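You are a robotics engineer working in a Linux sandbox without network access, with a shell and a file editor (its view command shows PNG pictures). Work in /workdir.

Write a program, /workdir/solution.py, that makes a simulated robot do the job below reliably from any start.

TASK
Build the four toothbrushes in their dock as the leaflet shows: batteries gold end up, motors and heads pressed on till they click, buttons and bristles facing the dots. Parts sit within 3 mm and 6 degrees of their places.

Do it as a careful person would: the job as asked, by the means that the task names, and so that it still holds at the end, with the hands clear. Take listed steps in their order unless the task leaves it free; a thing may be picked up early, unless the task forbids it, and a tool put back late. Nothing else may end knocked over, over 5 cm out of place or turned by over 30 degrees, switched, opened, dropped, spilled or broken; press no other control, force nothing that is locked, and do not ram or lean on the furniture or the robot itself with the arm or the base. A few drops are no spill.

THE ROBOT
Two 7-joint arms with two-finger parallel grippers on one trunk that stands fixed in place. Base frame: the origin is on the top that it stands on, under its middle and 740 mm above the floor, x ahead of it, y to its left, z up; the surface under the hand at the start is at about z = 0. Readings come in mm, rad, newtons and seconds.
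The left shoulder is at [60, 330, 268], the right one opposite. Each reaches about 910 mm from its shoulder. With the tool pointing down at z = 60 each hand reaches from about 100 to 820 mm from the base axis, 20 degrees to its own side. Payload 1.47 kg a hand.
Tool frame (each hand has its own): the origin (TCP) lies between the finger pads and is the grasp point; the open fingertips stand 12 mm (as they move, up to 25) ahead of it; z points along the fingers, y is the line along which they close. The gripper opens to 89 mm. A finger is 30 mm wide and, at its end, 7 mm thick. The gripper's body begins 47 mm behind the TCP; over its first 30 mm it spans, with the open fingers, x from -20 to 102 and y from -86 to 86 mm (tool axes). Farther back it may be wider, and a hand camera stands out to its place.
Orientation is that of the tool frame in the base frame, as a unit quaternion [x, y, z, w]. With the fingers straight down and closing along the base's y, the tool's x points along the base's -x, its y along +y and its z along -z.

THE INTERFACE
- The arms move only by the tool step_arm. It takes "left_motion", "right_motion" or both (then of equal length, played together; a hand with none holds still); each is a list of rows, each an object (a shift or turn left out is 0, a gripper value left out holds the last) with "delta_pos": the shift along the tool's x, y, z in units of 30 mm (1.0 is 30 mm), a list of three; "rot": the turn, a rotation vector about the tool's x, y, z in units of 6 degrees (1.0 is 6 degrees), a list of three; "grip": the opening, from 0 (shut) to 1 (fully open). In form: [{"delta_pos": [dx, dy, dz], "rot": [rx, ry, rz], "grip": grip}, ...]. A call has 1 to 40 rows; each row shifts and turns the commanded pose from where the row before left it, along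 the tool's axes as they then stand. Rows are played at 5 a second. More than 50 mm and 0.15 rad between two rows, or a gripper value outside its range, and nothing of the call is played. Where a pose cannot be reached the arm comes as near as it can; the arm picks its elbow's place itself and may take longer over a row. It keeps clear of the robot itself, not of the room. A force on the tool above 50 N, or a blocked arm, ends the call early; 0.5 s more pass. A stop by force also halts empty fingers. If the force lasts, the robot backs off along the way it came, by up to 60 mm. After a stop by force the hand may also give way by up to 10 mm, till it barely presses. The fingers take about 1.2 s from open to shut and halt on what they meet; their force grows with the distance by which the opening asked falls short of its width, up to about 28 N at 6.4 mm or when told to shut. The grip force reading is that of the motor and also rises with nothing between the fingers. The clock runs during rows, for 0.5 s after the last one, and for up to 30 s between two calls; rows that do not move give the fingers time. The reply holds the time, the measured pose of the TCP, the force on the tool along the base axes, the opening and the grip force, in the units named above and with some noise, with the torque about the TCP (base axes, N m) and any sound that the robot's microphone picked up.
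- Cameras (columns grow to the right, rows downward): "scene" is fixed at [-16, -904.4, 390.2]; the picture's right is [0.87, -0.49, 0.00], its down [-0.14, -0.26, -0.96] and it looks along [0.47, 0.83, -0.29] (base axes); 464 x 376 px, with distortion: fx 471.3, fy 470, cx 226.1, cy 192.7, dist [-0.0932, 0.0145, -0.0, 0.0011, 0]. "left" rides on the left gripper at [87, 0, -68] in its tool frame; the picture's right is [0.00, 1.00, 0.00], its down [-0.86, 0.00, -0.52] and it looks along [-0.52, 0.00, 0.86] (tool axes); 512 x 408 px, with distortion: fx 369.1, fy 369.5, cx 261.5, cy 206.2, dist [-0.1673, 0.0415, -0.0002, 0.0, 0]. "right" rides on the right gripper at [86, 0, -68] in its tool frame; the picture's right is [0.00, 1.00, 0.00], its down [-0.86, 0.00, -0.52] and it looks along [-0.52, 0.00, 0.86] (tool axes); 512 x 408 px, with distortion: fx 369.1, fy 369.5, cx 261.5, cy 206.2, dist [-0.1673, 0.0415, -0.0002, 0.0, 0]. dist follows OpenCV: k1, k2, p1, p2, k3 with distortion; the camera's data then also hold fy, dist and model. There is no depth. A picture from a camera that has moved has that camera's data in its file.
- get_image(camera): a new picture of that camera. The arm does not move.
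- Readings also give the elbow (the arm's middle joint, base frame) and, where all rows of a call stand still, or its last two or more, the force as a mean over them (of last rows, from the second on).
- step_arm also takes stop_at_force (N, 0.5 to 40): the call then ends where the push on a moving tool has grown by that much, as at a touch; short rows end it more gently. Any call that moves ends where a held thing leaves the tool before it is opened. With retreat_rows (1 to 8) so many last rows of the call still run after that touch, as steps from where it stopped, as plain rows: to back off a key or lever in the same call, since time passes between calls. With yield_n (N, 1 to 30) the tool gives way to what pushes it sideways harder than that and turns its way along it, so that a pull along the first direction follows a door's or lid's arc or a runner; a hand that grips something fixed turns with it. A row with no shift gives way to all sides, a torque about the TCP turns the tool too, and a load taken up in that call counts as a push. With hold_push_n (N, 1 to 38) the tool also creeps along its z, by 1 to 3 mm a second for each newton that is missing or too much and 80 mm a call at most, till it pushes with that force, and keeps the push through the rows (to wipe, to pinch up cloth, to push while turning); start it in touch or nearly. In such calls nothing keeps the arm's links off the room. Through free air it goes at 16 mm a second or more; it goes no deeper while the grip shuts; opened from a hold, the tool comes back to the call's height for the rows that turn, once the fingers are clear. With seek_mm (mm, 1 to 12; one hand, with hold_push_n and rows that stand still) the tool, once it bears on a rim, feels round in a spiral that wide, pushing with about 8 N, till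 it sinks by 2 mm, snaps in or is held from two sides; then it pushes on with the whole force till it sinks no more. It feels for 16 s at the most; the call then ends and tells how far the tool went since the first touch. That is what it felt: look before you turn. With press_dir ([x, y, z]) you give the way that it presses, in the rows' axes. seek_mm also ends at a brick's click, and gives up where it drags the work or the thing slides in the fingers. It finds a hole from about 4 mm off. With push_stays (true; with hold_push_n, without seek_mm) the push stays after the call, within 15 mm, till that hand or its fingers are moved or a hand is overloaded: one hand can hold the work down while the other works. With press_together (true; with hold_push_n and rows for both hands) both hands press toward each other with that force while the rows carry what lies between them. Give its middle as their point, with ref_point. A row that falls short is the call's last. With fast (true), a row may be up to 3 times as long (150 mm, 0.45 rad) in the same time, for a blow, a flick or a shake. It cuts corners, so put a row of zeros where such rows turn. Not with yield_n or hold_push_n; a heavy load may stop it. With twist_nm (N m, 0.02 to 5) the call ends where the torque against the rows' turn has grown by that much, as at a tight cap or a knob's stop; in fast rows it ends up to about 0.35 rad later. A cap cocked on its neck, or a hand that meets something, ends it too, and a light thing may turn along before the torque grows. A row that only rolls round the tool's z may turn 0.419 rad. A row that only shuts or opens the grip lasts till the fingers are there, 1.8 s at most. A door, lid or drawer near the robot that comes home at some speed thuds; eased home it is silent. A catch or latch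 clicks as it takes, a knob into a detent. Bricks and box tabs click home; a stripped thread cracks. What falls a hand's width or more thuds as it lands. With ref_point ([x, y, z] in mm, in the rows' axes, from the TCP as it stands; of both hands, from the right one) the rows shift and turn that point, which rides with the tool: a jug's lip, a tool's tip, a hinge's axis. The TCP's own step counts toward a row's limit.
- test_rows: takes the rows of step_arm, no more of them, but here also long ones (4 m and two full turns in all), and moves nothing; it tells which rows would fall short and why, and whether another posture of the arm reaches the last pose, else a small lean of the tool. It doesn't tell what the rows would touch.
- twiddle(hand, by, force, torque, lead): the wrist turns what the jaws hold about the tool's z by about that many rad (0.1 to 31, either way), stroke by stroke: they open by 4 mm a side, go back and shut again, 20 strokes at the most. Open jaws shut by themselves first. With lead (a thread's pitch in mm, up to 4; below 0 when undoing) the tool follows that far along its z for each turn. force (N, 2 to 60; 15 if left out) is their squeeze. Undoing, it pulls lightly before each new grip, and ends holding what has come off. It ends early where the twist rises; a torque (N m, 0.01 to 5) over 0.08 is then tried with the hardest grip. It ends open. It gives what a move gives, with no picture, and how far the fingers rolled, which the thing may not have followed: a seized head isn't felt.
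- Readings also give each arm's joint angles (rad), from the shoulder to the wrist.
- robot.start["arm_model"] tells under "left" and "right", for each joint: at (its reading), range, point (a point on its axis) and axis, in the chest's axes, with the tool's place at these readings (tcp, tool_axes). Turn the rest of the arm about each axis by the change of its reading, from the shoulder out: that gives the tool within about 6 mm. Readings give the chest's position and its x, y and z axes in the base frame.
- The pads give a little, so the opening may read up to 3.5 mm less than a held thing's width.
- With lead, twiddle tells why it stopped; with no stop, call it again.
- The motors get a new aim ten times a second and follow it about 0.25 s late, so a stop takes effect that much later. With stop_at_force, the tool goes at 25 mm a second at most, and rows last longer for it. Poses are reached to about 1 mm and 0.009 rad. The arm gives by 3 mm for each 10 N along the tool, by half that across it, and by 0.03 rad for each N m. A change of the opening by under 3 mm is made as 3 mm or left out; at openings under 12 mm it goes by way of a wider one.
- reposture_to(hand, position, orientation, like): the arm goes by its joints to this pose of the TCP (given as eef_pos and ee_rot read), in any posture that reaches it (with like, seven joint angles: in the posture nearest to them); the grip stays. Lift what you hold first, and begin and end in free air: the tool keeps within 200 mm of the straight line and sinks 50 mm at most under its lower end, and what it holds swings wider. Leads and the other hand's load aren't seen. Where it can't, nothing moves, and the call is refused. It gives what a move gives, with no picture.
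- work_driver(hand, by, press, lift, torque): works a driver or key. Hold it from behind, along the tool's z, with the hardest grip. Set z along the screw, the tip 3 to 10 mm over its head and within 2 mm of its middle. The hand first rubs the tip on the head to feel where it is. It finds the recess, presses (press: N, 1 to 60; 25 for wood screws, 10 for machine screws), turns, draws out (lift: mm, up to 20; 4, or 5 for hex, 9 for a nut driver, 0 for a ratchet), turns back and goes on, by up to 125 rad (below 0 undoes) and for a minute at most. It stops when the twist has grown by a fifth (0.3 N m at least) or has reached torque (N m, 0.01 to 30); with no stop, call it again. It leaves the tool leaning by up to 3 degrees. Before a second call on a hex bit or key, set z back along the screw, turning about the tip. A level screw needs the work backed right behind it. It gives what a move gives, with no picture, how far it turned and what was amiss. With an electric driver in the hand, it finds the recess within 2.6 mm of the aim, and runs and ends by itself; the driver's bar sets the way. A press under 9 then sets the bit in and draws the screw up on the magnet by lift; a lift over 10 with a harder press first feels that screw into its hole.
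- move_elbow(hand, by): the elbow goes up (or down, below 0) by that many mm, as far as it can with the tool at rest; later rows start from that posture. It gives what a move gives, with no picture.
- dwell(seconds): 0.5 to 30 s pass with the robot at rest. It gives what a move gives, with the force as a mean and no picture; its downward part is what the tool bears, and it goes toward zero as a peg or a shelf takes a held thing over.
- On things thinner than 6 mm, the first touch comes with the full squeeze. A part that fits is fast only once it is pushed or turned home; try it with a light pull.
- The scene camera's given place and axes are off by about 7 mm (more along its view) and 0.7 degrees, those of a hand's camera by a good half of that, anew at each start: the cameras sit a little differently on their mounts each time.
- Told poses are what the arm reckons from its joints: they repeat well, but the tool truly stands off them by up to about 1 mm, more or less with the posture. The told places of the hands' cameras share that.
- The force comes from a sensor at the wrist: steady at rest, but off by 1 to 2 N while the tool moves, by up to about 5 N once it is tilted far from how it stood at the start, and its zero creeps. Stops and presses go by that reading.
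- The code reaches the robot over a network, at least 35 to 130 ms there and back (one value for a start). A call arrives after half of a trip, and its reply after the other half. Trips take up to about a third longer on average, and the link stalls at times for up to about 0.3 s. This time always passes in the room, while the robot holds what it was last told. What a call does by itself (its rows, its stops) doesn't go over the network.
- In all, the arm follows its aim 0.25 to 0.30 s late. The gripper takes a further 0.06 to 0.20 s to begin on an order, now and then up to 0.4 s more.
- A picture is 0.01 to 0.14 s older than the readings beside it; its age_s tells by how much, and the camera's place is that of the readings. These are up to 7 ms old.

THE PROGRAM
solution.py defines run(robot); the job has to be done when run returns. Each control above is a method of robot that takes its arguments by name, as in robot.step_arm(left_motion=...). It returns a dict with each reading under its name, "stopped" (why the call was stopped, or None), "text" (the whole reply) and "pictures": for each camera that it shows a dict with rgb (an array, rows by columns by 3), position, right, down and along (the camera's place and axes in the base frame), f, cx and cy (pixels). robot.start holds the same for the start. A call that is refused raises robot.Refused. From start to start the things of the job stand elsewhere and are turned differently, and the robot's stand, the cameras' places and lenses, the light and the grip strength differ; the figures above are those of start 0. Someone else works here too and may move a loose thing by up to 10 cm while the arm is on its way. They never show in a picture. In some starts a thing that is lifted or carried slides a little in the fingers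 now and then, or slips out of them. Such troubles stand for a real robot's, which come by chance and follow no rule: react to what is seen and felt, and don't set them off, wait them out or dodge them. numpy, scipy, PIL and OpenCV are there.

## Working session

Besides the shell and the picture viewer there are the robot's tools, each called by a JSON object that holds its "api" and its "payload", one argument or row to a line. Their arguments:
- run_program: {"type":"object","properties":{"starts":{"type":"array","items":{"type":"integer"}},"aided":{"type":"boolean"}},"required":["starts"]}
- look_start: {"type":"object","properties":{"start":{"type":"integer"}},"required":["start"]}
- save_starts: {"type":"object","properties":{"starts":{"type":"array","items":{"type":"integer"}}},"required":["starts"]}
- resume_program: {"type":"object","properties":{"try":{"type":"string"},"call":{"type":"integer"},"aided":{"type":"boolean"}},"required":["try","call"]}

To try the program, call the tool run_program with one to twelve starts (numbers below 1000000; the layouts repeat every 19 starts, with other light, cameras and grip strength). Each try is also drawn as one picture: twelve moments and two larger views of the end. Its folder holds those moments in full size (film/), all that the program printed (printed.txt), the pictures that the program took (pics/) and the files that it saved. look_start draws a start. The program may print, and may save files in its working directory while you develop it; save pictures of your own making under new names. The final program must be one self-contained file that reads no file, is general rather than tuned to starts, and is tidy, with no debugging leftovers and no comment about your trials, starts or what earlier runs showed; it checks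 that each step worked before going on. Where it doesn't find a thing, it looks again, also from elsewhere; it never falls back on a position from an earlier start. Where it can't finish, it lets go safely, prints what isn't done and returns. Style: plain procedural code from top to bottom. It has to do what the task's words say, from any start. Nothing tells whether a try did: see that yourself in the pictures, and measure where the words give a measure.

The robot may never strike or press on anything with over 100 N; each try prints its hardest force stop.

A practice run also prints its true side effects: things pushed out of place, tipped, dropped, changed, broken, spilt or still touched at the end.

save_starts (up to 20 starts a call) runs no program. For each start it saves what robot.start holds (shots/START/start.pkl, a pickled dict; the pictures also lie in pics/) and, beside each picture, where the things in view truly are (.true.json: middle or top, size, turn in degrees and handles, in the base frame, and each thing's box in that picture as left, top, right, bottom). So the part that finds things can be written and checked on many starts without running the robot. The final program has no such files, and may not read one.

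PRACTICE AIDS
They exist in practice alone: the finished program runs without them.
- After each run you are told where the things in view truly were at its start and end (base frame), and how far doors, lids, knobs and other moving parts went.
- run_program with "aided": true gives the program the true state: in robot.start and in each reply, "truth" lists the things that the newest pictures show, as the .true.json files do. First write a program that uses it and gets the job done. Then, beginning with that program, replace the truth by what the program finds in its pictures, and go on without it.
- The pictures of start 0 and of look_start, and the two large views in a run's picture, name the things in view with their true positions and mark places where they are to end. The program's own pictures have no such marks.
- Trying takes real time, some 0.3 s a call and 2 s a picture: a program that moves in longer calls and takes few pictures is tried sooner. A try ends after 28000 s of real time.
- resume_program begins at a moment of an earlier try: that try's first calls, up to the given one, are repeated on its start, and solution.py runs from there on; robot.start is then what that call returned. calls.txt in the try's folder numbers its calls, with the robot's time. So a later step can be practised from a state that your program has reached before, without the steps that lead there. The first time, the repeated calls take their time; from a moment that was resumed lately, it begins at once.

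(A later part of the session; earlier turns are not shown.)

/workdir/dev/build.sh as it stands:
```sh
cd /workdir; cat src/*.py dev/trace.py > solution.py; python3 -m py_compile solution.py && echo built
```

View /workdir/v/a.png

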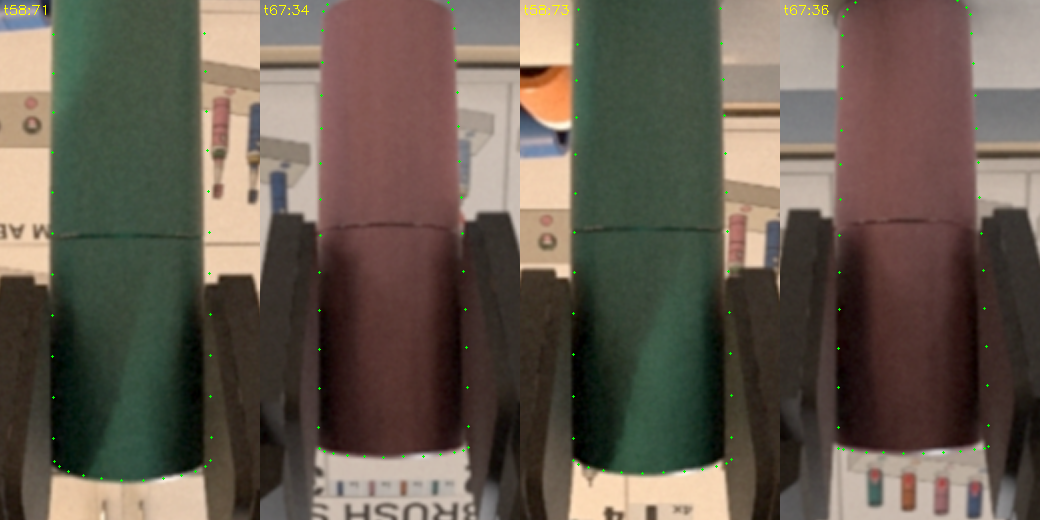

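```bash
cd /workdir && bash dev/build.sh && wc -l src/*.py solution.py && cat src/10_head.py src/20_pictures.py
```

```text
built
   174 src/10_head.py
   210 src/20_pictures.py
   413 src/30_find.py
   283 src/40_arm.py
   150 src/50_look.py
   181 src/60_plan.py
   294 src/70_steps.py
    37 src/90_run.py
  1825 solution.py
  3567 total
"""Builds four toothbrushes in their dock, in the order of the leaflet.

Lengths are in mm and angles in degrees, in the base frame unless a name says otherwise.
A pose is a point p and a rotation matrix R. A part's p is the middle of its lower end,
its z axis runs to its upper end, and its x axis points to the button or the bristles.
"""
import itertools
from collections import namedtuple

import cv2
import numpy as np
from scipy.optimize import least_squares, linear_sum_assignment
from scipy.spatial.distance import cdist
from scipy.spatial.transform import Rotation

# ---------------------------------------------------------------- the things

COLOURS = ('blue', 'pink', 'orange', 'teal')
RING_FOR = {'blue': 'yellow', 'pink': 'green', 'orange': 'purple', 'teal': 'red'}

# A part is a row of cylinders. 'ends' tells which of their end faces show, 'shift' moves one off the axis,
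# and 'box' makes it a box with these half widths.
Band = namedtuple('Band', 'low high radius paint ends shift box', defaults=(None, (False, True), (0, 0), None))
BOTH, LOWER, NEITHER = (True, True), (True, False), (False, False)
SHAPES = {
    'handle': [Band(0, 78, 12.5, 'own', BOTH)],
    'battery': [Band(0, 34.5, 7, 'black', LOWER), Band(34.5, 48.5, 7, 'gold')],
    'motor': [Band(0, 36.3, 12.4, 'own', LOWER), Band(36.3, 44.4, 12.4, 'white'), Band(46, 55, 5.5), Band(55, 74, 1.7)],
    'ring': [Band(0, 9, 10.3, 'own', BOTH)],
    'head': [Band(0, 10, 6.5, 'own', LOWER), Band(10, 17.5, 6.5, 'white', NEITHER), Band(17.5, 48, 4.7, 'white', NEITHER),
             Band(47, 74.5, 4.5, shift=(-0.3, 0), box=(2, 5.3)), Band(54, 73.5, 5.5, 'own', shift=(6.7, 0), box=(4.1, 4.8))],
}
BORES = {'handle': [Band(78, 78, 8)], 'ring': [Band(9, 9, 6.2)], 'battery': [Band(50, 50, 2.6)]}
BODY = {'handle': 78, 'battery': 48.5, 'motor': 46, 'ring': 9, 'head': 76}  # the length that a part rests on
BUTTON = 24  # how far up the motor its button is

# How a part is gripped: its width, the stretch that the pads may bear on, and how far above its lower end
# the pads should best end and must end at least for it to go into its place.
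Grip = namedtuple('Grip', 'width low high best least')
GRIPS = {'handle': Grip(25, 15, 78, 45, 14), 'battery': Grip(14, 10, 48, 28, 14), 'motor': Grip(25, 8, 46, 22, 5),
         'ring': Grip(20.6, 0, 9, 1.5, -1), 'head': Grip(11.5, 48, 76, 34, 20)}
HOVER = 50  # how far above a grip the hand takes its last look

# Heights at a part's place: of its seat, of the rim that it must pass, of what the fingers would meet
# and of the top of all that stands there; and what shows of the thing that takes it.
Place = namedtuple('Place', 'seat rim shoulder top target')
PLACES = {
    'handle': Place(20, 48, 48, 48, [Band(48, 48, 13.3)]),
    'battery': Place(62, 98, 98, 98, [Band(60, 98, 12.5), Band(98, 98, 8)]),
    'motor': Place(98, 111, 98, 112, [Band(70, 98, 12.5, ends=NEITHER), Band(98, 110.5, 7)]),
    'ring': Place(144, 154, 144, 172, [Band(125, 144, 12.5), Band(144, 154, 5.5), Band(154, 172, 1.7)]),
    'head': Place(154, 172, 153, 172, [Band(135, 144, 12.5, ends=NEITHER), Band(144, 153, 10.3), Band(154, 172, 1.7)]),
}

# The dock's frame lies on its top, amid the holes; the dots are toward its -x.
HOLES = np.array([[0, 90., 0], [0, 30, 0], [0, -30, 0], [0, -90, 0]])
DOTS = HOLES - [34, 0, 0]
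BOARD_TOP, DOCK_TOP = 12, 48
LEAFLET_WIDTH, LEAFLET_HEIGHT, LEAFLET_LEAN = 420, 265, 0.466
CLUTTER = 92  # no loose part stands taller
# The battery cups, ring pegs and head pegs, in the frame of the board's top.
FIXTURES = [Band(0, height, radius, shift=(x, side * y)) for y in (190, 252, 314, 376)
            for x, side, radius, height in ((-45, 1, 12.7, 12), (-85, -1, 5, 9), (0, -1, 2, 16))]
# The robot's own posts and their flanges.
POSTS = [Band(0, 280, 48, shift=(60, y)) for y in (-330, 330)] + [Band(0, 110, 55), Band(0, 110, 40, shift=(45, 0))]
FLANGES = [Band(0, 14, 62.5, shift=(60, y)) for y in (-330, 330)]

# The ranges of hue, saturation and value of each paint in white light.
PAINTS = {
    'blue': ((211, 225), (.45, 1), (.2, 9)),
    'teal': ((163, 190), (.42, 1), (.2, 9)),
    'green': ((88, 135), (.32, 1), (.2, 9)),
    'purple': ((257, 285), (.32, 1), (.22, 9)),
    'pink': ((-32, -3), (.24, .42), (.38, 9)),
    'red': ((-5, 8), (.52, 1), (.26, 9)),
    'orange': ((16, 24), (.60, 1), (.28, 9)),
    'yellow': ((45, 58), (.50, 1), (.5, 9)),
    'gold': ((36, 44), (.48, 1), (.3, 9)),
    'wood': ((27, 38), (.24, .5), (.45, 9)),
    'black': ((-180, 180), (0, 1), (0, .18)),
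    'white': ((-180, 180), (0, .12), (.78, 9)),
}

FAINT, CLEAR = 0.13, 0.25  # scores of a part that may be there, and of one that is

S = {}  # what is known: the robot, its last readings, the cameras' corrections and the things
RANDOM = np.random.default_rng(0)
SIDE, OTHER = {'left': 1, 'right': -1}, {'left': 'right', 'right': 'left'}
UP = np.array([0., 0, 1])
DOWN = np.diag([-1., 1, -1])
EYE = np.array([87., 0, -68])  # a hand's camera in its tool's frame


class Trouble(Exception):
    """A step did not work out."""


# ---------------------------------------------------------------- geometry

def unit(v):
    return v / np.maximum(np.linalg.norm(v, axis=-1, keepdims=True), 1e-9)


def turn(axis, radians):
    """Rotation matrices about one axis, for one angle or many."""
    k = np.cross(np.eye(3), unit(np.array(axis, float)))
    radians = np.asarray(radians, float)[..., None, None]
    return np.eye(3) + np.sin(radians) * k + (1 - np.cos(radians)) * (k @ k)


def about_y(degrees):
    return turn([0, 1, 0], np.radians(degrees))


def about_z(degrees):
    return turn(UP, np.radians(degrees))


def heading(v):
    return np.degrees(np.arctan2(v[..., 1], v[..., 0]))


def wrap(degrees):
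    return (degrees + 180) % 360 - 180


def circle(n):
    return about_z(np.arange(n) * 360 / n)[:, :, 0]


def grid(*ranges):
    return np.stack(np.meshgrid(*ranges, indexing='ij'), -1).astype(float)


def ground(X):
    """Height of what lies under these points: table, board or dock."""
    on_board = (np.abs((X - S['board'][0]) @ S['board'][1])[..., :2] < [157, 422]).all(-1)
    on_dock = (np.abs((X - S['dock'][0]) @ S['dock'][1] + [8, 0, 0])[..., :2] < [42, 125]).all(-1)
    return np.where(on_dock, DOCK_TOP, on_board * BOARD_TOP)


def middle(part):
    return part['p'] + part['R'][:, 2] * BODY[part['kind']] / 2


def tilt_of(part):
    return np.degrees(np.arccos(np.clip(part['R'][2, 2], -1, 1)))


def name(part):
    return f"{part['colour']} {part['kind']}"


def others(part=None):
    """The parts whose places are known, but for this one."""
    return [other for other in S['parts'] if other['state'] in ('loose', 'docked') and other is not part]


def in_front(part):
    """The known parts that may hide this one: all others but those of its own brush in the dock."""
    return [other for other in others(part) if part['state'] == 'loose' or other['state'] == 'loose' or other['hole'] != part['hole']]


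def climb(score, x, spread, rounds, brood=20):
    """Improves each row of x by random steps that shrink; gives the rows and their scores."""
    rows = np.arange(len(x))
    for k in range(rounds):
        steps = RANDOM.normal(size=(len(x), brood, x.shape[1])) * (np.arange(brood) > 0)[:, None]
        trial = x[:, None] + steps * spread[:, None] * 0.75 ** k
        scores = score(trial.reshape(-1, x.shape[1])).reshape(len(x), brood)
        x = trial[rows, scores.argmax(1)]
    return x, scores.max(1)


# ---------------------------------------------------------------- pictures

def fingertip(opening):
    """How far the fingertips stand ahead of the TCP."""
    return 55 * np.sqrt(1 - ((opening - 17.9) / 110) ** 2) - 30


def make_view(picture, hand, tool, opening):
    view = {'hand': hand, 'tool': tool, 'opening': opening, 'paints': {}, 'dist': np.array(picture['dist'], float),
            'lens': (picture['f'], picture['fy'], picture['cx'], picture['cy']),
            'told_p': np.array(picture['position'], float),
            'told_R': Rotation.from_matrix(np.stack([picture[k] for k in ('right', 'down', 'along')], 1)).as_matrix(),
            'rgb': cv2.GaussianBlur(picture['rgb'].astype(np.float32) / 255, (0, 0), 0.6)}
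    view['lab'] = cv2.cvtColor(view['rgb'], cv2.COLOR_RGB2Lab)
    return mount(view, S['mount'][hand])


def mount(view, correction):
    """Puts the camera where it truly sits: a shift (mm) and a turn (0.01 rad) in its own axes."""
    view['p'] = view['told_p'] + view['told_R'] @ correction[:3]
    view['R'] = view['told_R'] @ Rotation.from_rotvec(correction[3:] / 100).as_matrix()
    return view


def project(view, X):
    P = (X - view['p']) @ view['R']
    depth = np.maximum(P[..., 2], 1e-3)
    x, y = np.clip(P[..., 0] / depth, -1.5, 1.5), np.clip(P[..., 1] / depth, -1.5, 1.5)
    k1, k2, p1, p2 = view['dist'][:4]
    fx, fy, cx, cy = view['lens']
    r2 = x * x + y * y
    gain = 1 + r2 * (k1 + k2 * r2)
    return np.stack([fx * (x * gain + 2 * p1 * x * y + p2 * (r2 + 2 * x * x)) + cx,
                     fy * (y * gain + p1 * (r2 + 2 * y * y) + 2 * p2 * x * y) + cy], -1)


def on_level(view, pixels, z):
    """Where the rays through these pixels meet a level plane."""
    fx, fy, cx, cy = view['lens']
    lens = np.array([[fx, 0, cx], [0, fy, cy], [0, 0, 1]])
    xy = cv2.undistortPointsIter(pixels[:, None], lens, view['dist'], None, None, (cv2.TERM_CRITERIA_COUNT, 20, 0))
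    rays = np.c_[xy[:, 0], np.ones(len(xy))] @ view['R'].T
    return view['p'] + rays * ((z - view['p'][2]) / rays[:, 2:])


def sample(image, pixels):
    """The image at these pixels, zero outside it."""
    flat = pixels.reshape(-1, pixels.shape[-2], 2).astype(np.float32)
    return cv2.remap(image, flat, None, cv2.INTER_LINEAR).reshape(pixels.shape[:-1] + image.shape[2:])


def unlike(view, paint):
    """How far each pixel's colour is from that paint: 0 within its ranges, about 0.5 for quite another colour."""
    if paint not in view['paints']:
        hue, saturation, value = cv2.split(cv2.cvtColor(view['rgb'] / S['white'][view['hand']], cv2.COLOR_RGB2HSV))
        hues, saturations, values = PAINTS[paint]
        angle = np.radians(np.maximum(np.abs(wrap(hue - sum(hues) / 2)) - (hues[1] - hues[0]) / 2, 0))
        along, across = saturation * np.cos(angle), saturation * np.sin(angle)
        view['paints'][paint] = np.sqrt((along - np.clip(along, *saturations)) ** 2 + (1.5 * across) ** 2
                                        + (value - np.clip(value, *values)) ** 2).astype(np.float32)
    return view['paints'][paint]


def paint_map(view, paint):
    """How much each pixel looks like that paint, from 0 to 1."""
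    return np.clip(1 - unlike(view, paint) / {'black': 0.6, 'wood': 0.12}.get(paint, 0.2), 0, 1)


def blank(image, view, X, rim):
    """Blanks the convex outline of these points, and a rim of so many pixels."""
    if ((X - view['p']) @ view['R'][:, 2]).min() > 5:
        hull = cv2.convexHull(project(view, X).round().astype(np.int32))
        cv2.fillConvexPoly(image, hull, 0)
        if rim:
            cv2.polylines(image, [hull], True, 0, 2 * rim)


def band_points(part, band):
    ends = np.array([[[*band.shift, band.low]], [[*band.shift, band.high]]])
    return (ends + band.radius * circle(16)).reshape(-1, 3) @ part['R'].T + part['p']


def open_to_view(view, known=(), fingers=True):
    """1 where a picture shows neither the fingers nor one of the known parts, else 0."""
    image = np.ones(view['rgb'].shape[:2], np.float32)
    p, R = view['tool']
    half, tip = view['opening'] / 2, fingertip(view['opening'])
    for side in (-1, 1) if fingers else ():
        for box in (((-15, 15), (half, half + 7), (tip, tip - 42)), ((-9, 9), (half, half + 13), (tip - 10, tip - 42)),
                    ((-15, 15), (half, half + 20), (tip - 38, -50))):
            blank(image, view, (grid(*box).reshape(-1, 3) * [1, side, 1]) @ R.T + p, 4)
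    for part in known:
        for band in SHAPES[part['kind']]:
            blank(image, view, band_points(part, band), 1)
    return image


def from_above(views, images, masks, X):
    """Mean of the views' images at a grid of points; places that few views show count for less."""
    total, count = 0, 0.5
    for view, image, mask in zip(views, images, masks):
        pixels = project(view, X)
        total, count = total + sample(image * mask, pixels), count + sample(mask, pixels)
    return total / count


def find_edges(view, X, across, reach):
    """The strongest edge near each point, sought along 'across': its pixel, the search direction, its strength."""
    pixels = project(view, X)
    normal = unit(project(view, X + 0.1 * across) - pixels)
    steps = np.arange(-reach - 1.5, reach + 1.51, 0.5)
    line = pixels[:, None] + steps[:, None] * normal[:, None]
    profile = sum(sample(view['lab'], line + k * (normal[:, None, ::-1] * [1, -1])) for k in (-1, 0, 1)) / 3
    slope = np.linalg.norm(profile[:, 4:] - profile[:, :-4], axis=2)
    before, here, after, steps = slope[:, :-2], slope[:, 1:-1], slope[:, 2:], steps[3:-3]
    peak = (here >= before) & (here >= after)
    best = (np.arange(len(X)), np.argmax(peak * here * np.exp(-0.7 * (steps / reach) ** 2), 1))
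    bend = np.maximum(2 * here[best] - before[best] - after[best], 1e-6)
    offset = steps[best[1]] + 0.25 * np.clip((after[best] - before[best]) / bend, -1, 1)
    height, width = view['lab'].shape[:2]
    inside = ((line > 1) & (line < [width - 2, height - 2])).all((1, 2))
    return pixels + offset[:, None] * normal, normal, here[best] * peak.any(1) * inside


# ---------------------------------------------------------------- the dock and the cameras

def match_dock(view, centre, span, yaws, heights, mm):
    """Best match of the dock's top in one picture: its score and the dock's pose."""
    template = np.zeros((104, 270), np.float32)
    template[10:94, 10:260] = 1
    for hole in HOLES:
        cv2.circle(template, (int(hole[1]) + 135, 60), 13, 0, -1)
        cv2.circle(template, (int(hole[1]) + 135, 26), 8, 0.6, -1)
    template = cv2.resize(template, None, fx=1 / mm, fy=1 / mm, interpolation=cv2.INTER_AREA)
    plan = grid(np.arange(-60 - span, 44 + span, mm), np.arange(-135 - span, 135 + span, mm), [0])[:, :, 0]
    plan[..., :2] += (mm - 1) / 2
    light = np.ascontiguousarray(view['lab'][..., 0])
    best = (-1, None)
    for R, dz in itertools.product(about_z(yaws), heights):
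        pixels = project(view, plan @ R.T + centre + dz * UP).astype(np.float32)
        flat = cv2.remap(light, pixels, None, cv2.INTER_LINEAR, borderMode=cv2.BORDER_REPLICATE)
        _, score, _, (column, row) = cv2.minMaxLoc(cv2.matchTemplate(flat, template, cv2.TM_CCOEFF_NORMED))
        if score > best[0]:
            best = (score, (centre + R @ [row * mm - span, column * mm - span, dz], R))
    return best


def dock_marks(view, dock, mask):
    """The holes and dots that a picture shows whole: their places on the dock and their pixels."""
    ring = circle(32)
    design = np.c_[ring[:, :2], np.ones(len(ring))]
    marks, pixels = [], []
    for mark, nominal in [(hole, 13.3) for hole in HOLES] + [(dot, 8.0) for dot in DOTS]:
        centre, radius = dock[0] + dock[1] @ mark, nominal
        for reach in (6, 3, 2):
            edge, _, strength = find_edges(view, centre + radius * ring, ring, reach)
            radial = ((on_level(view, edge, centre[2]) - centre) * ring).sum(1) - radius
            usable = weight = (strength > 4) * (sample(mask, edge) > 0.9) * 1.0
            for scale in (2, 1, 0.5, 0.3):
                x = np.linalg.lstsq(design * weight[:, None], radial * weight, rcond=None)[0]
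                weight = usable / np.sqrt(1 + ((radial - design @ x) / scale) ** 4)
            centre, radius = centre + [x[0], x[1], 0], radius + x[2]
        if (weight > 0.7).mean() > 0.8 and abs(radius - nominal) < 1.5:
            marks.append(mark)
            pixels.append(project(view, centre))
    return np.array(marks), np.array(pixels)


def calibrate(hand, views):
    """Finds how this hand's camera sits on its mount, and the dock's pose, from pictures of the dock; tells if it could."""
    centre, R = S['dock']
    seen = []
    for view in views:
        score, dock = match_dock(view, centre, 36, heading(R[:, 0]) + np.arange(-3, 4, 3), range(-16, 17, 4), 1)
        marks, pixels = dock_marks(view, dock, open_to_view(view))
        if score > 0.6 and len(marks) >= 3:
            seen.append((view, marks, pixels))
    if len(seen) < 4:
        return False

    def misfit(x):
        errors = [project(mount(view, x[:6]), marks @ about_z(x[9]).T + x[6:9]) - pixels for view, marks, pixels in seen]
        return np.concatenate([e.ravel() for e in errors] + [0.01 * x[:6]])

    x = least_squares(misfit, np.r_[np.zeros(6), centre, heading(R[:, 0])], loss='soft_l1', f_scale=0.5).x
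    S['mount'][hand] = x[:6]
    S['dock'] = (np.array([x[6], x[7], DOCK_TOP]), about_z(x[9]))
    for view in views:
        mount(view, x[:6])
    return True


def balance(hand, views):
    """Takes the camera's exposure and colour cast from the grey mat."""
    mat = grid(np.linspace(-140, 140, 20), np.linspace(-400, 400, 40), [0]).reshape(-1, 3)
    mat = mat @ S['board'][1].T + S['board'][0]
    mat = mat[ground(mat) == BOARD_TOP]
    greys = [sample(view['rgb'], project(view, mat))[sample(open_to_view(view), project(view, mat)) > 0.99]
             for view in views]
    S['white'][hand] = (np.median(np.concatenate(greys), 0) / [0.51, 0.525, 0.55]).astype(np.float32)


def read_dots(views):
    """The colour of the dot beside each hole."""
    dots = (DOTS[:, None] + 4 * circle(8)) @ S['dock'][1].T + S['dock'][0]
    masks = [open_to_view(view) for view in views]
    votes = [from_above(views, [paint_map(view, colour) for view in views], masks, dots).mean(1) for colour in COLOURS]
    return [COLOURS[i] for i in linear_sum_assignment(-np.array(votes).T)[1]]
```

```bash
cd /workdir && cat src/30_find.py
```

```text
# ---------------------------------------------------------------- finding things

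def cylinder_outline(band, foot, R, eye, share):
    axis = R[:, None, :, 2]
    along = ((eye - foot) * axis).sum(2, keepdims=True)
    near = eye - foot - along * axis + 1e-6
    graze = np.arccos(np.minimum(band.radius / np.linalg.norm(near, axis=2, keepdims=True), 0.95))
    near = unit(near)
    beside = np.cross(axis, near)
    for side in (-1, 1):
        radial = np.cos(graze) * near + side * np.sin(graze) * beside
        yield foot + band.radius * radial + (band.low + share * (band.high - band.low)) * axis, axis * (band.high - band.low), radial
    for side, height, shows in zip((-1, 1), (band.low, band.high), band.ends):
        facing = side * (along - height) > 0
        angle = np.where(facing & shows, np.pi + (2 * share - 1) * (np.pi - graze), (2 * share - 1) * graze)
        radial = np.cos(angle) * near + np.sin(angle) * beside
        yield (foot + band.radius * radial + height * axis, np.cross(axis, radial) * np.pi * band.radius,
               np.where(facing & (not shows), -radial, radial) + side * axis)


def box_outline(band, foot, R, eye, share):
    axes, half = R.transpose(2, 0, 1)[:, :, None], (*band.box, (band.high - band.low) / 2)
    centre = foot + axes[2] * (band.low + band.high) / 2
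    for i, j, k in ((0, 1, 2), (1, 2, 0), (2, 0, 1)):
        for one, two in itertools.product((-axes[j], axes[j]), (-axes[k], axes[k])):
            edge = centre + half[j] * one + half[k] * two
            on_outline = ((eye - edge) * one).sum(2, keepdims=True) * ((eye - edge) * two).sum(2, keepdims=True) < 0
            yield edge + (1.6 * share[::2] - 0.7) * half[i] * axes[i], 3 * half[i] * axes[i] * on_outline, one + two


def outline(band, p, R, eye, count=6):
    """Points round a band as seen from the eye, for many poses: places, outward directions, lengths in view."""
    foot, share = (p + R[:, :, :2] @ band.shift)[:, None], (np.arange(count)[:, None] + 0.5) / count
    pieces = [np.broadcast_arrays(*piece) for piece in (box_outline if band.box else cylinder_outline)(band, foot, R, eye, share)]
    points, tangents, outward = (np.concatenate(column, 1) for column in zip(*pieces))
    normal = np.cross(tangents, unit(points - eye))
    sign = np.sign((normal * outward).sum(2, keepdims=True))
    return points, unit(normal) * sign, np.linalg.norm(normal, axis=2)


def likeness(kind, colour, p, R, views, masks, soft=2.0):
    """How well the part's paints lie inside its outline and not outside, for many poses; 1 is perfect."""
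    total, count = np.zeros(len(p)), np.full(len(p), 0.5)
    for view, mask in zip(views, masks):
        rows = np.flatnonzero(sample(view['lab'], project(view, p + R[:, :, 2] * BODY[kind] / 2)[:, None]).any((1, 2)))
        gain, seen, whole = 0, 0, 0
        for band in SHAPES[kind] if len(rows) else ():
            if band.paint:
                image = unlike(view, colour if band.paint == 'own' else band.paint)
                points, normal, length = outline(band, p[rows], R[rows], view['p'], 5)
                inner = project(view, points - normal * min(soft, 0.35 * band.radius, 2 if kind == 'ring' else soft))
                outer = project(view, points + normal * soft)
                length = length * (0.4 if band.paint == 'white' else 1)
                weight = length * sample(mask, inner)
                inside, outside = sample(image, inner), 0.4 + (sample(image, outer) - 0.4) * sample(mask, outer)
                gain += (weight * (outside - inside) / (outside + 2 * inside + 0.08)).sum(1)
                seen, whole = seen + weight.sum(1), whole + length.sum(1)
        if len(rows):
            total[rows] += gain / whole
            count[rows] += seen / whole
    return total / count


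def resting(kind, x):
    """Poses of a part at rest, from rows of: x and y of its middle, heading, tilt, roll and the ground's height."""
    R = about_z(x[:, 2]) @ about_y(x[:, 3]) @ about_z(x[:, 4])
    centre = x[:, :3] * [1, 1, 0]
    rise = np.abs(R[:, 2, 2])
    centre[:, 2] = x[:, 5] + rise * BODY[kind] / 2 + np.sqrt(1 - rise ** 2) * SHAPES[kind][0].radius
    return centre - R[:, :, 2] * BODY[kind] / 2, R


def plan_grid(centre, half_size, z, mm):
    return grid(np.arange(-half_size[0], half_size[0], mm) + centre[0],
                np.arange(-half_size[1], half_size[1], mm) + centre[1], [z])[:, :, 0]


def may_hold_part(X):
    """False for points inside the robot's posts, the leaflet or the towel."""
    ok = np.ones(X.shape[:-1], bool)
    for post in POSTS + FLANGES:
        ok &= np.linalg.norm(X[..., :2] - post.shift, axis=-1) > post.radius
    local = (X - S['leaflet'][0]) @ S['leaflet'][1]
    ok &= (local[..., 0] < LEAFLET_LEAN * local[..., 2]) | (np.abs(local[..., 1]) > LEAFLET_WIDTH / 2)
    for outline_xy in S['cloths']:
        cover = np.zeros((400, 800), np.float32)
        cv2.fillPoly(cover, [(outline_xy[:, ::-1] / 2.5 + [400, 50]).astype(np.int32)], 1)
        ok &= sample(cover, X[..., 1::-1] / 2.5 + [400, 50]) < 0.5
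    return ok


def search(part, views, centre, half_size):
    """The likeliest pose of a part in a region of the table, where no other known part is, and its score."""
    kind, colour = part['kind'], part['colour']
    masks = [open_to_view(view, others(part)) for view in views]
    for view, mask in zip(views, masks):
        for dot in DOTS:
            blank(mask, view, (dot + 9 * circle(12)) @ S['dock'][1].T + S['dock'][0], 1)
    band = SHAPES[kind][-1 if kind == 'head' else 0]
    height = (band.low + band.high) / 2
    plan = plan_grid(centre, half_size, 0, 3)
    plan[..., 2] = ground(plan)

    def grounds_near(X):
        return ground(X[:, None] + (3 if kind == 'ring' else 8) * circle(4))

    def layer(band, z):
        images = [paint_map(view, colour if band.paint == 'own' else band.paint) for view in views]
        paint = from_above(views, images, masks, plan + z * UP)
        return cv2.GaussianBlur(paint, (0, 0), band.radius / 5) - cv2.GaussianBlur(paint, (0, 0), band.radius / 1.5)

    standing = layer(band, height) + (layer(SHAPES[kind][1], 44) if kind == 'battery' else 0)
    ways = [(standing, [0], 20), (layer(band, band.radius), [90], 14), (layer(band, 0.7 * (height + band.radius)), [30, 55], 5)]
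    if kind in ('battery', 'motor'):
        ways.append((layer(band, BODY[kind] - height), [180], 8))
    starts = []
    for paint, tilts, count in ways:
        peaks = np.argwhere((paint == cv2.dilate(paint, np.ones((5, 5)))) & (paint > 0.03) & may_hold_part(plan))
        peaks = plan[tuple(peaks[np.argsort(-paint[tuple(peaks.T)])[:count]].T)]
        for tilt in tilts:
            yaws = range(0, 360, 20) if 0 < tilt < 180 or kind == 'head' else [0]
            for yaw, roll in itertools.product(yaws, (0, 90, 180, 270) if kind == 'head' and tilt else [0]):
                offset = about_z(yaw) @ about_y(tilt) @ about_z(roll) @ [*band.shift, height - BODY[kind] / 2]
                for spot, levels in zip(peaks - offset, grounds_near(peaks - offset)):
                    starts += [[*spot[:2], yaw, tilt, roll, level] for level in set(levels)]
    if not starts:
        return {'score': 0}

    def score(x, soft):
        p, R = resting(kind, x)
        centres = p + R[:, :, 2] * BODY[kind] / 2
        possible = may_hold_part(centres[:, None])[:, 0] & (grounds_near(centres) == x[:, 5:]).any(1)
        for decoy in S['decoys']:
            possible &= np.linalg.norm(centres - decoy, axis=1) > 20
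        at_step = np.ptp(ground(centres[:, None] + 0.5 * max(BODY[kind], 24) * circle(8)), axis=1) > 0
        doubt = np.where(x[:, 3] % 90 == 0, 0, np.where(at_step, 0.05, 0.25))
        doubt += (kind == 'head') * 0.2 * (x[:, 3] != 0)
        return likeness(kind, colour, p, R, views, masks, soft) * (1 - doubt) * possible

    x = np.array(starts)
    scores = score(x, 4)
    way = np.where(x[:, 3] % 90 == 0, x[:, 3], 45)
    x = np.concatenate([x[way == w][np.argsort(-scores[way == w])[:6]] for w in np.unique(way)])
    for soft, step, keep in ((3.5, 1, 6), (2, 0.5, 3), (2, 0.2, 1)):
        spread = step * np.array([[5, 5, 12 * (kind == 'head' or tilt % 180 != 0), 10 * (tilt % 90 != 0), 0, 0]
                                  for tilt in x[:, 3]])
        x, scores = climb(lambda rows: score(rows, soft), x, spread, 5)
        x = x[np.argsort(-scores)[:keep]]
        slides = np.c_[about_z(x[:, 2])[:, :2, 0], np.zeros((len(x), 4))] * BODY[kind] * step
        trials = x[:, None] + slides[:, None] * np.repeat(np.linspace(-0.4, 0.4, 17), 2)[:, None]
        trials[:, ::2, 5] = np.where(x[:, 5:] == 0, BOARD_TOP, 0)
        scores = score(trials.reshape(-1, 6), soft).reshape(len(x), -1)
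        x, scores = trials[np.arange(len(x)), scores.argmax(1)], scores.max(1)
    p, R = resting(kind, x)
    return {'p': p[0], 'R': R[0], 'score': scores[0]}


def fit_edges(bands, p, R, views, masks, axes, give, reaches=(6, 3, 2)):
    """Moves a pose till the bands' outlines lie on the pictures' edges.

    'give' tells how far it may be off: mm along the columns of 'axes' and degrees about them, at the bands' middle.
    Gives the pose and the share of the outline that found its edge."""
    pivot = p + R[:, 2] * (bands[0].low + bands[-1].high) / 2
    give = np.array(give, float) * np.repeat([1, np.pi / 180], 3)
    x, agreed = np.zeros(6), 0

    def moved(x):
        spin = Rotation.from_rotvec(axes @ (x * give)[3:]).as_matrix()
        return pivot + spin @ (p - pivot) + axes @ (x * give)[:3], spin @ R

    for reach in reaches:
        p_now, R_now = moved(x)
        edges = []
        for view, mask in zip(views, masks):
            lines = [outline(band, p_now[None], R_now[None], view['p'], 16) for band in bands]
            points, normal, length = (np.concatenate([line[i][0] for line in lines]) for i in range(3))
            pixels, across, strength = find_edges(view, points, normal, reach)
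            shown = np.sqrt(np.minimum(length / 30, 2)) * (sample(mask, project(view, points)) > 0.9)
            edges.append((view, (points - p_now) @ R_now, pixels, across, shown, np.clip(strength / 8 - 0.3, 0, 1)))
        shown, clear = (np.concatenate([edge[i] for edge in edges]) for i in (4, 5))

        def errors(x):
            p_try, R_try = moved(x)
            return np.concatenate([((project(view, local @ R_try.T + p_try) - pixels) * across).sum(1)
                                   for view, local, pixels, across, _, _ in edges])

        for scale in reach * np.array([1, 0.5, 0.3, 0.25]):
            error = errors(x)
            slope = np.stack([errors(x + 0.01 * step) - error for step in np.eye(6)], 1) / 0.01
            weight = shown * clear / (1 + (error / scale) ** 2) / 1.5
            x += np.linalg.lstsq(np.r_[slope * weight[:, None], np.eye(6)], -np.r_[error * weight, x], rcond=None)[0]
        agreed = (shown ** 2 * clear * (np.abs(errors(x)) < 1)).sum() / max((shown ** 2).sum(), 1e-6)
    return *moved(x), agreed


def find_leaflet(views):
    """The middle of the leaflet's foot and the way it leans, from where it hides the wooden table."""
    masks = [open_to_view(view) for view in views]
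    woods = [paint_map(view, 'wood') for view in views]
    half = LEAFLET_WIDTH / 2
    foot = grid([0], np.linspace(-half + 8, half - 8, 30), [0]).reshape(-1, 3)
    sides = np.array([[LEAFLET_LEAN * z, side * half, z] for side in (-1, 1) for z in range(4, 60, 6)])
    outward = np.r_[np.tile([-1, 0, 0], (len(foot), 1)), np.sign(sides) * [0, 1, 0]]

    def score(x, soft):
        frames = about_z(x[:, 2]).transpose(0, 2, 1)
        outer, inner = ((np.r_[foot, sides] + k * soft * outward) @ frames + x[:, None] * [1, 1, 0] for k in (1, -1))
        return (from_above(views, woods, masks, outer) - from_above(views, woods, masks, inner)).mean(1)

    centre, R = S['board']
    x = grid(np.arange(165, 260, 6), np.arange(-120, 121, 12), np.arange(-12, 13, 3)).reshape(-1, 3)
    x = np.c_[((x * [1, 1, 0]) @ R.T + centre)[:, :2], x[:, 2] + heading(R[:, 0])]
    x = x[np.argsort(-score(x, 8))[:6]]
    x, scores = climb(lambda rows: score(rows, 3), x, np.tile([4, 10, 1.5], (len(x), 1)), 10, 40)
    best = x[scores.argmax()]
    return best * [1, 1, 0], about_z(best[2])


def find_cloths(views):
    """Outlines of the patches of a part's colour that are too large for a part."""
    X = plan_grid(S['board'][0], (420, 660), 15, 3)
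    masks = [open_to_view(view) for view in views]
    cloths = []
    for colour in COLOURS:
        patch = (from_above(views, [paint_map(view, colour) for view in views], masks, X) > 0.35).astype(np.uint8)
        patch = cv2.morphologyEx(patch, cv2.MORPH_CLOSE, np.ones((2, 2)))
        patch = cv2.morphologyEx(patch, cv2.MORPH_OPEN, cv2.getStructuringElement(cv2.MORPH_ELLIPSE, (19, 19)))
        for contour in cv2.findContours(patch, cv2.RETR_EXTERNAL, cv2.CHAIN_APPROX_SIMPLE)[0]:
            cloths.append(X[contour[:, 0, 1], contour[:, 0, 0], :2])
    return cloths


def find_parts(views, parts):
    """Finds these parts anywhere on the table, the clearest first, so that no two share a place."""
    for part in parts:
        part['state'] = 'lost'
    region = (S['board'][0], (400, 620))
    guesses = [search(part, views, *region) for part in parts]
    while max(guess['score'] for guess in guesses) > FAINT:
        best = int(np.argmax([guess['score'] for guess in guesses]))
        parts[best].update(guesses[best], state='loose')
        guesses[best] = {'score': 0}
        for i, guess in enumerate(guesses):
            if guess['score'] and np.linalg.norm(middle({**parts[i], **guess}) - middle(parts[best])) < 60:
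                guesses[i] = search(parts[i], views, *region)


def refine(part, views, give=2):
    """Fits a loose part's pose to the edges in these pictures."""
    masks = [open_to_view(view, in_front(part)) for view in views]
    if abs(part['R'][2, 2]) > 0.9999:
        gives = (give, give, 0.2, 0, 0, 2 * give ** 2 * (part['kind'] == 'head'))
    else:
        gives = (give, give, 0.7 * give, *[(4 if part['kind'] == 'ring' else 1.5) * give] * 3)
    part['p'], part['R'], _ = fit_edges(SHAPES[part['kind']], part['p'], part['R'], views, masks, np.eye(3), gives)


def shows(part, views, fingers=True):
    """How well these pictures show the part in its pose."""
    masks = [open_to_view(view, others(part), fingers) for view in views]
    return likeness(part['kind'], part['colour'], part['p'][None], part['R'][None], views, masks)[0]


def turn_over(part):
    part['p'], part['R'] = part['p'] + part['R'][:, 2] * BODY[part['kind']], part['R'] @ np.diag([1, -1, -1])


def bore_shows(handle, views):
    """How clearly a bore shows in the handle's upper end: above 0 if it does, 0 if that end is hidden."""
    ends = handle['p'] + np.arange(76.5, 80, 0.5)[:, None, None] * handle['R'][:, 2]
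    across = circle(16) @ handle['R'].T
    total, count = 0, 0.02
    for view in views:
        facing = unit(view['p'] - ends[0, 0]) @ handle['R'][:, 2]
        inner, outer = (project(view, ends + radius * across) for radius in (6, 9))
        if facing > 0.25 and sample(open_to_view(view, in_front(handle)), outer).min() > 0.9:
            steps = np.log((sample(view['lab'][..., 0], outer) + 3) / (sample(view['lab'][..., 0], inner) + 3))
            total, count = total + facing ** 2 * (np.median(np.abs(steps), 1).min() - 0.07), count + facing ** 2
    return total / count


def on_edges(bands, p, R, view, mask):
    """How much of the bands' outline lies on edges of the picture that run the same way, for many poses."""
    dy, dx = np.gradient(cv2.GaussianBlur(view['lab'], (0, 0), 1.3), axis=(0, 1))
    slopes = np.stack([(dx * dx).sum(2), 2 * (dx * dy).sum(2), (dy * dy).sum(2)], 2)
    slopes /= cv2.GaussianBlur(slopes[..., 0] + slopes[..., 2], (0, 0), 3.3)[..., None] + 0.6
    lines = [outline(band, p, R, view['p'], 7) for band in bands]
    points, normal, length = (np.concatenate(column, 1) for column in zip(*lines))
    pixels = project(view, points)
    across = unit(project(view, points + 0.1 * normal) - pixels)
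    strength = np.sqrt(np.maximum((sample(slopes, pixels) * across[..., [0, 0, 1]] * across[..., [0, 1, 1]]).sum(2), 0))
    weight = np.minimum(length, 25) * sample(mask, pixels)
    return (weight * strength).sum(1) / (weight.sum(1) + 20)


def painted(part, p, R, view, lowest=0):
    """How much of the part's side shows its own colour toward the camera, from this far up; for many poses."""
    band = SHAPES[part['kind']][part['kind'] == 'battery']
    axis = R[:, None, :, 2]
    X = p[:, None] + axis * np.linspace(max(band.low, lowest), band.high, 14)[1:-1, None]
    facing = unit(np.cross(axis, np.cross(view['p'] - X, axis)))
    pixels = project(view, np.concatenate([X + band.radius * unit(facing + k * np.cross(axis, facing)) for k in (-0.5, 0, 0.5)], 1))
    return sample(paint_map(view, part['colour']), pixels).mean(1)


def fit_held(part, view):
    """Finds how the held part sits in the fingers, where it may have slid down and tipped since it was last seen."""
    (tool_p, tool_R), grasp = view['tool'], part['grasp']
    bands, mask = SHAPES[part['kind']] + BORES.get(part['kind'], []), open_to_view(view, fingers=False)

    def fitted():
        foot, turned = grasp['in_hand']
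        p, R, _ = fit_edges(bands, tool_p + tool_R @ foot, tool_R @ turned, [view], [mask], tool_R,
                            (0.15, 0.4, 0.1, 0.05, 0.1, 0), (5, 3, 2))
        part.update(p=p, R=R)
        grasp['seen'] = ((p - tool_p) @ tool_R, tool_R.T @ R)

    def slid(x, foot, turned):
        tip = about_y(x[:, 1])
        return pads + tip @ (foot - pads) + x * [1, 0, 1], tip @ turned

    fitted()
    pads = (fingertip(grasp['width']) - 12) * UP
    downs = unit(np.linspace(grasp['down'], -tool_R[2], 13) * [1, 0, 1])
    upright = np.abs(downs @ grasp['in_hand'][1][:, 2]).min() > 0.97
    slides = np.unique((np.arange(0, 20, 0.5)[:, None, None] * downs).round().reshape(-1, 3), axis=0)
    x = np.concatenate([slides + [0, tip, 0] for tip in ([0] if upright else range(-18, 19, 3))])
    feet, frames = slid(x, *grasp['seen'])
    p, R = tool_p + feet @ tool_R.T, tool_R @ frames
    scores = (on_edges(bands, p, R, view, mask) + 0.5 * likeness(part['kind'], part['colour'], p, R, [view], [mask], 1)
              + 0.4 * painted(part, p, R, view))
    size = np.linalg.norm(x * [1, 0.7, 1], axis=1)
    along_sight = (unit(x * [1, 0, 1]) @ unit(EYE - pads)) ** 8
    best = np.argmax(scores - 0.006 * size - (0.08 + 0.3 * along_sight) * (size > 1.5))
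    if size[best] > 1.5:
        grasp['in_hand'] = tuple(one[0] for one in slid(x[best:best + 1], *grasp['in_hand']))
        fitted()
    grasp['down'] = -tool_R[2]


def fit_dock(views):
    """Fits the dock's pose to its dots and open holes, and tells how well they agree with the pictures."""
    filled = {part['hole'] for part in others() if part['state'] == 'docked'}
    marks = [Band(0, 0, 8, shift=dot[:2]) for dot in DOTS]
    marks += [Band(0, 0, 13.3, shift=HOLES[hole, :2]) for hole in range(4) if hole not in filled]
    masks = [open_to_view(view, others() + [S['held']] * bool(S['held'])) for view in views]
    p, R, agreed = fit_edges(marks, *S['dock'], views, masks, np.eye(3), (2, 2, 0, 0, 0, 1), (8, 4, 2))
    if agreed > 0.4:
        shift_dock(p, R)
    return agreed > 0.4


def shift_dock(p, R):
    spin = R @ S['dock'][1].T
    for part in others():
        if part['state'] == 'docked':
            part['p'], part['R'] = p + spin @ (part['p'] - S['dock'][0]), spin @ part['R']
    S['dock'] = (p, R)


def place_of(part, z):
    """The point at this height over the part's hole."""
    return (S['dock'][0] + S['dock'][1] @ HOLES[part['hole']]) * [1, 1, 0] + z * UP


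def part_below(part):
    """The part that this one goes on or in, or None for a handle."""
    stack = [other for other in S['parts'] if other['hole'] == part['hole']]
    return dict(zip(SHAPES, [None] + stack))[part['kind']]


def fit_target(part, view):
    """Where the thing stands that the held part is to go on or in, and whether the picture shows it there."""
    guess = place_of(part, 0) if part['kind'] == 'handle' else part_below(part)['p'] * [1, 1, 0]
    mask = open_to_view(view, [part] + in_front(part))
    sight = unit(view['p'] - place_of(part, PLACES[part['kind']].rim))
    p, _, agreed = fit_edges(PLACES[part['kind']].target, guess, np.eye(3), [view], [mask], about_z(heading(sight)),
                             (0.1 + sight[2] ** 2, 1.2, 0, 0, 0, 0))
    return (p, True) if agreed > 0.3 else (guess, False)


def fit_seated(part, view):
    """Fits a part to a picture of its place, and tells whether it sits there."""
    place = PLACES[part['kind']]
    p, R = place_of(part, place.seat), S['dock'][1] @ about_z(180)
    hidden = max(place.shoulder - place.seat, 0)
    bands = [band._replace(low=max(band.low, hidden), ends=(False, band.ends[1]))
             for band in SHAPES[part['kind']] if band.high > hidden]
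    mask = open_to_view(view, in_front(part))
    found, _, agreed = fit_edges(bands, p, R, [view], [mask], np.eye(3), (0.6, 0.6, 3, 0, 0, 0), (8, 4, 2))
    part.update(p=found * [1, 1, 0] + place.seat * UP, R=R)
    paint = painted(part, p[None], R[None], view, hidden)[0]
    if part['kind'] == 'battery':  # its side mirrors the handle, so its top tells the colour better
        paint = sample(paint_map(view, 'gold'), project(view, found + BODY['battery'] * UP + 5 * circle(12))).mean()
    S['note']('seated', name(part), (found - p).round(1), round(agreed, 2), round(paint, 2))
    return found[2] < place.seat + 3.5 and paint > 0.25 and agreed + paint > 0.7


def button_bearing(motor, view):
    """The heading of a standing motor's button, or None if the picture does not show it."""
    body = [Band(5, 37, 12.5, ends=NEITHER), Band(37, 43, 12.5, ends=NEITHER), Band(56, 74, 1.7)]
    p, _, _ = fit_edges(body, motor['p'], np.eye(3), [view], [open_to_view(view, fingers=False)], np.eye(3), (1, 1, 0.3, 0, 0, 0))
    bearings = heading(view['p'] - p) + np.arange(-60, 60.1, 0.5)
    X = grid([14.2], np.linspace(-4.2, 4.2, 22), [BUTTON]).reshape(-1, 3) @ about_z(bearings).transpose(0, 2, 1) + p
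    before_body = np.clip(12.3 - np.abs(np.cross(unit((X - view['p']) * [1, 1, 0]), X - p)[..., 2]), 0, 1)
    below, here, above = (sample(view['lab'], project(view, X + z * UP)) for z in (-10, 0, 10))
    contrast = np.minimum(np.linalg.norm(here - below, axis=2), np.linalg.norm(here - above, axis=2))
    score = (np.clip(contrast / 10 - 0.7, 0, 1) * before_body).sum(1) / (before_body.sum(1) + 3)
    if score.max() < 0.5:
        return None
    return np.average(bearings, weights=np.maximum(score - 0.6 * score.max(), 0))
```

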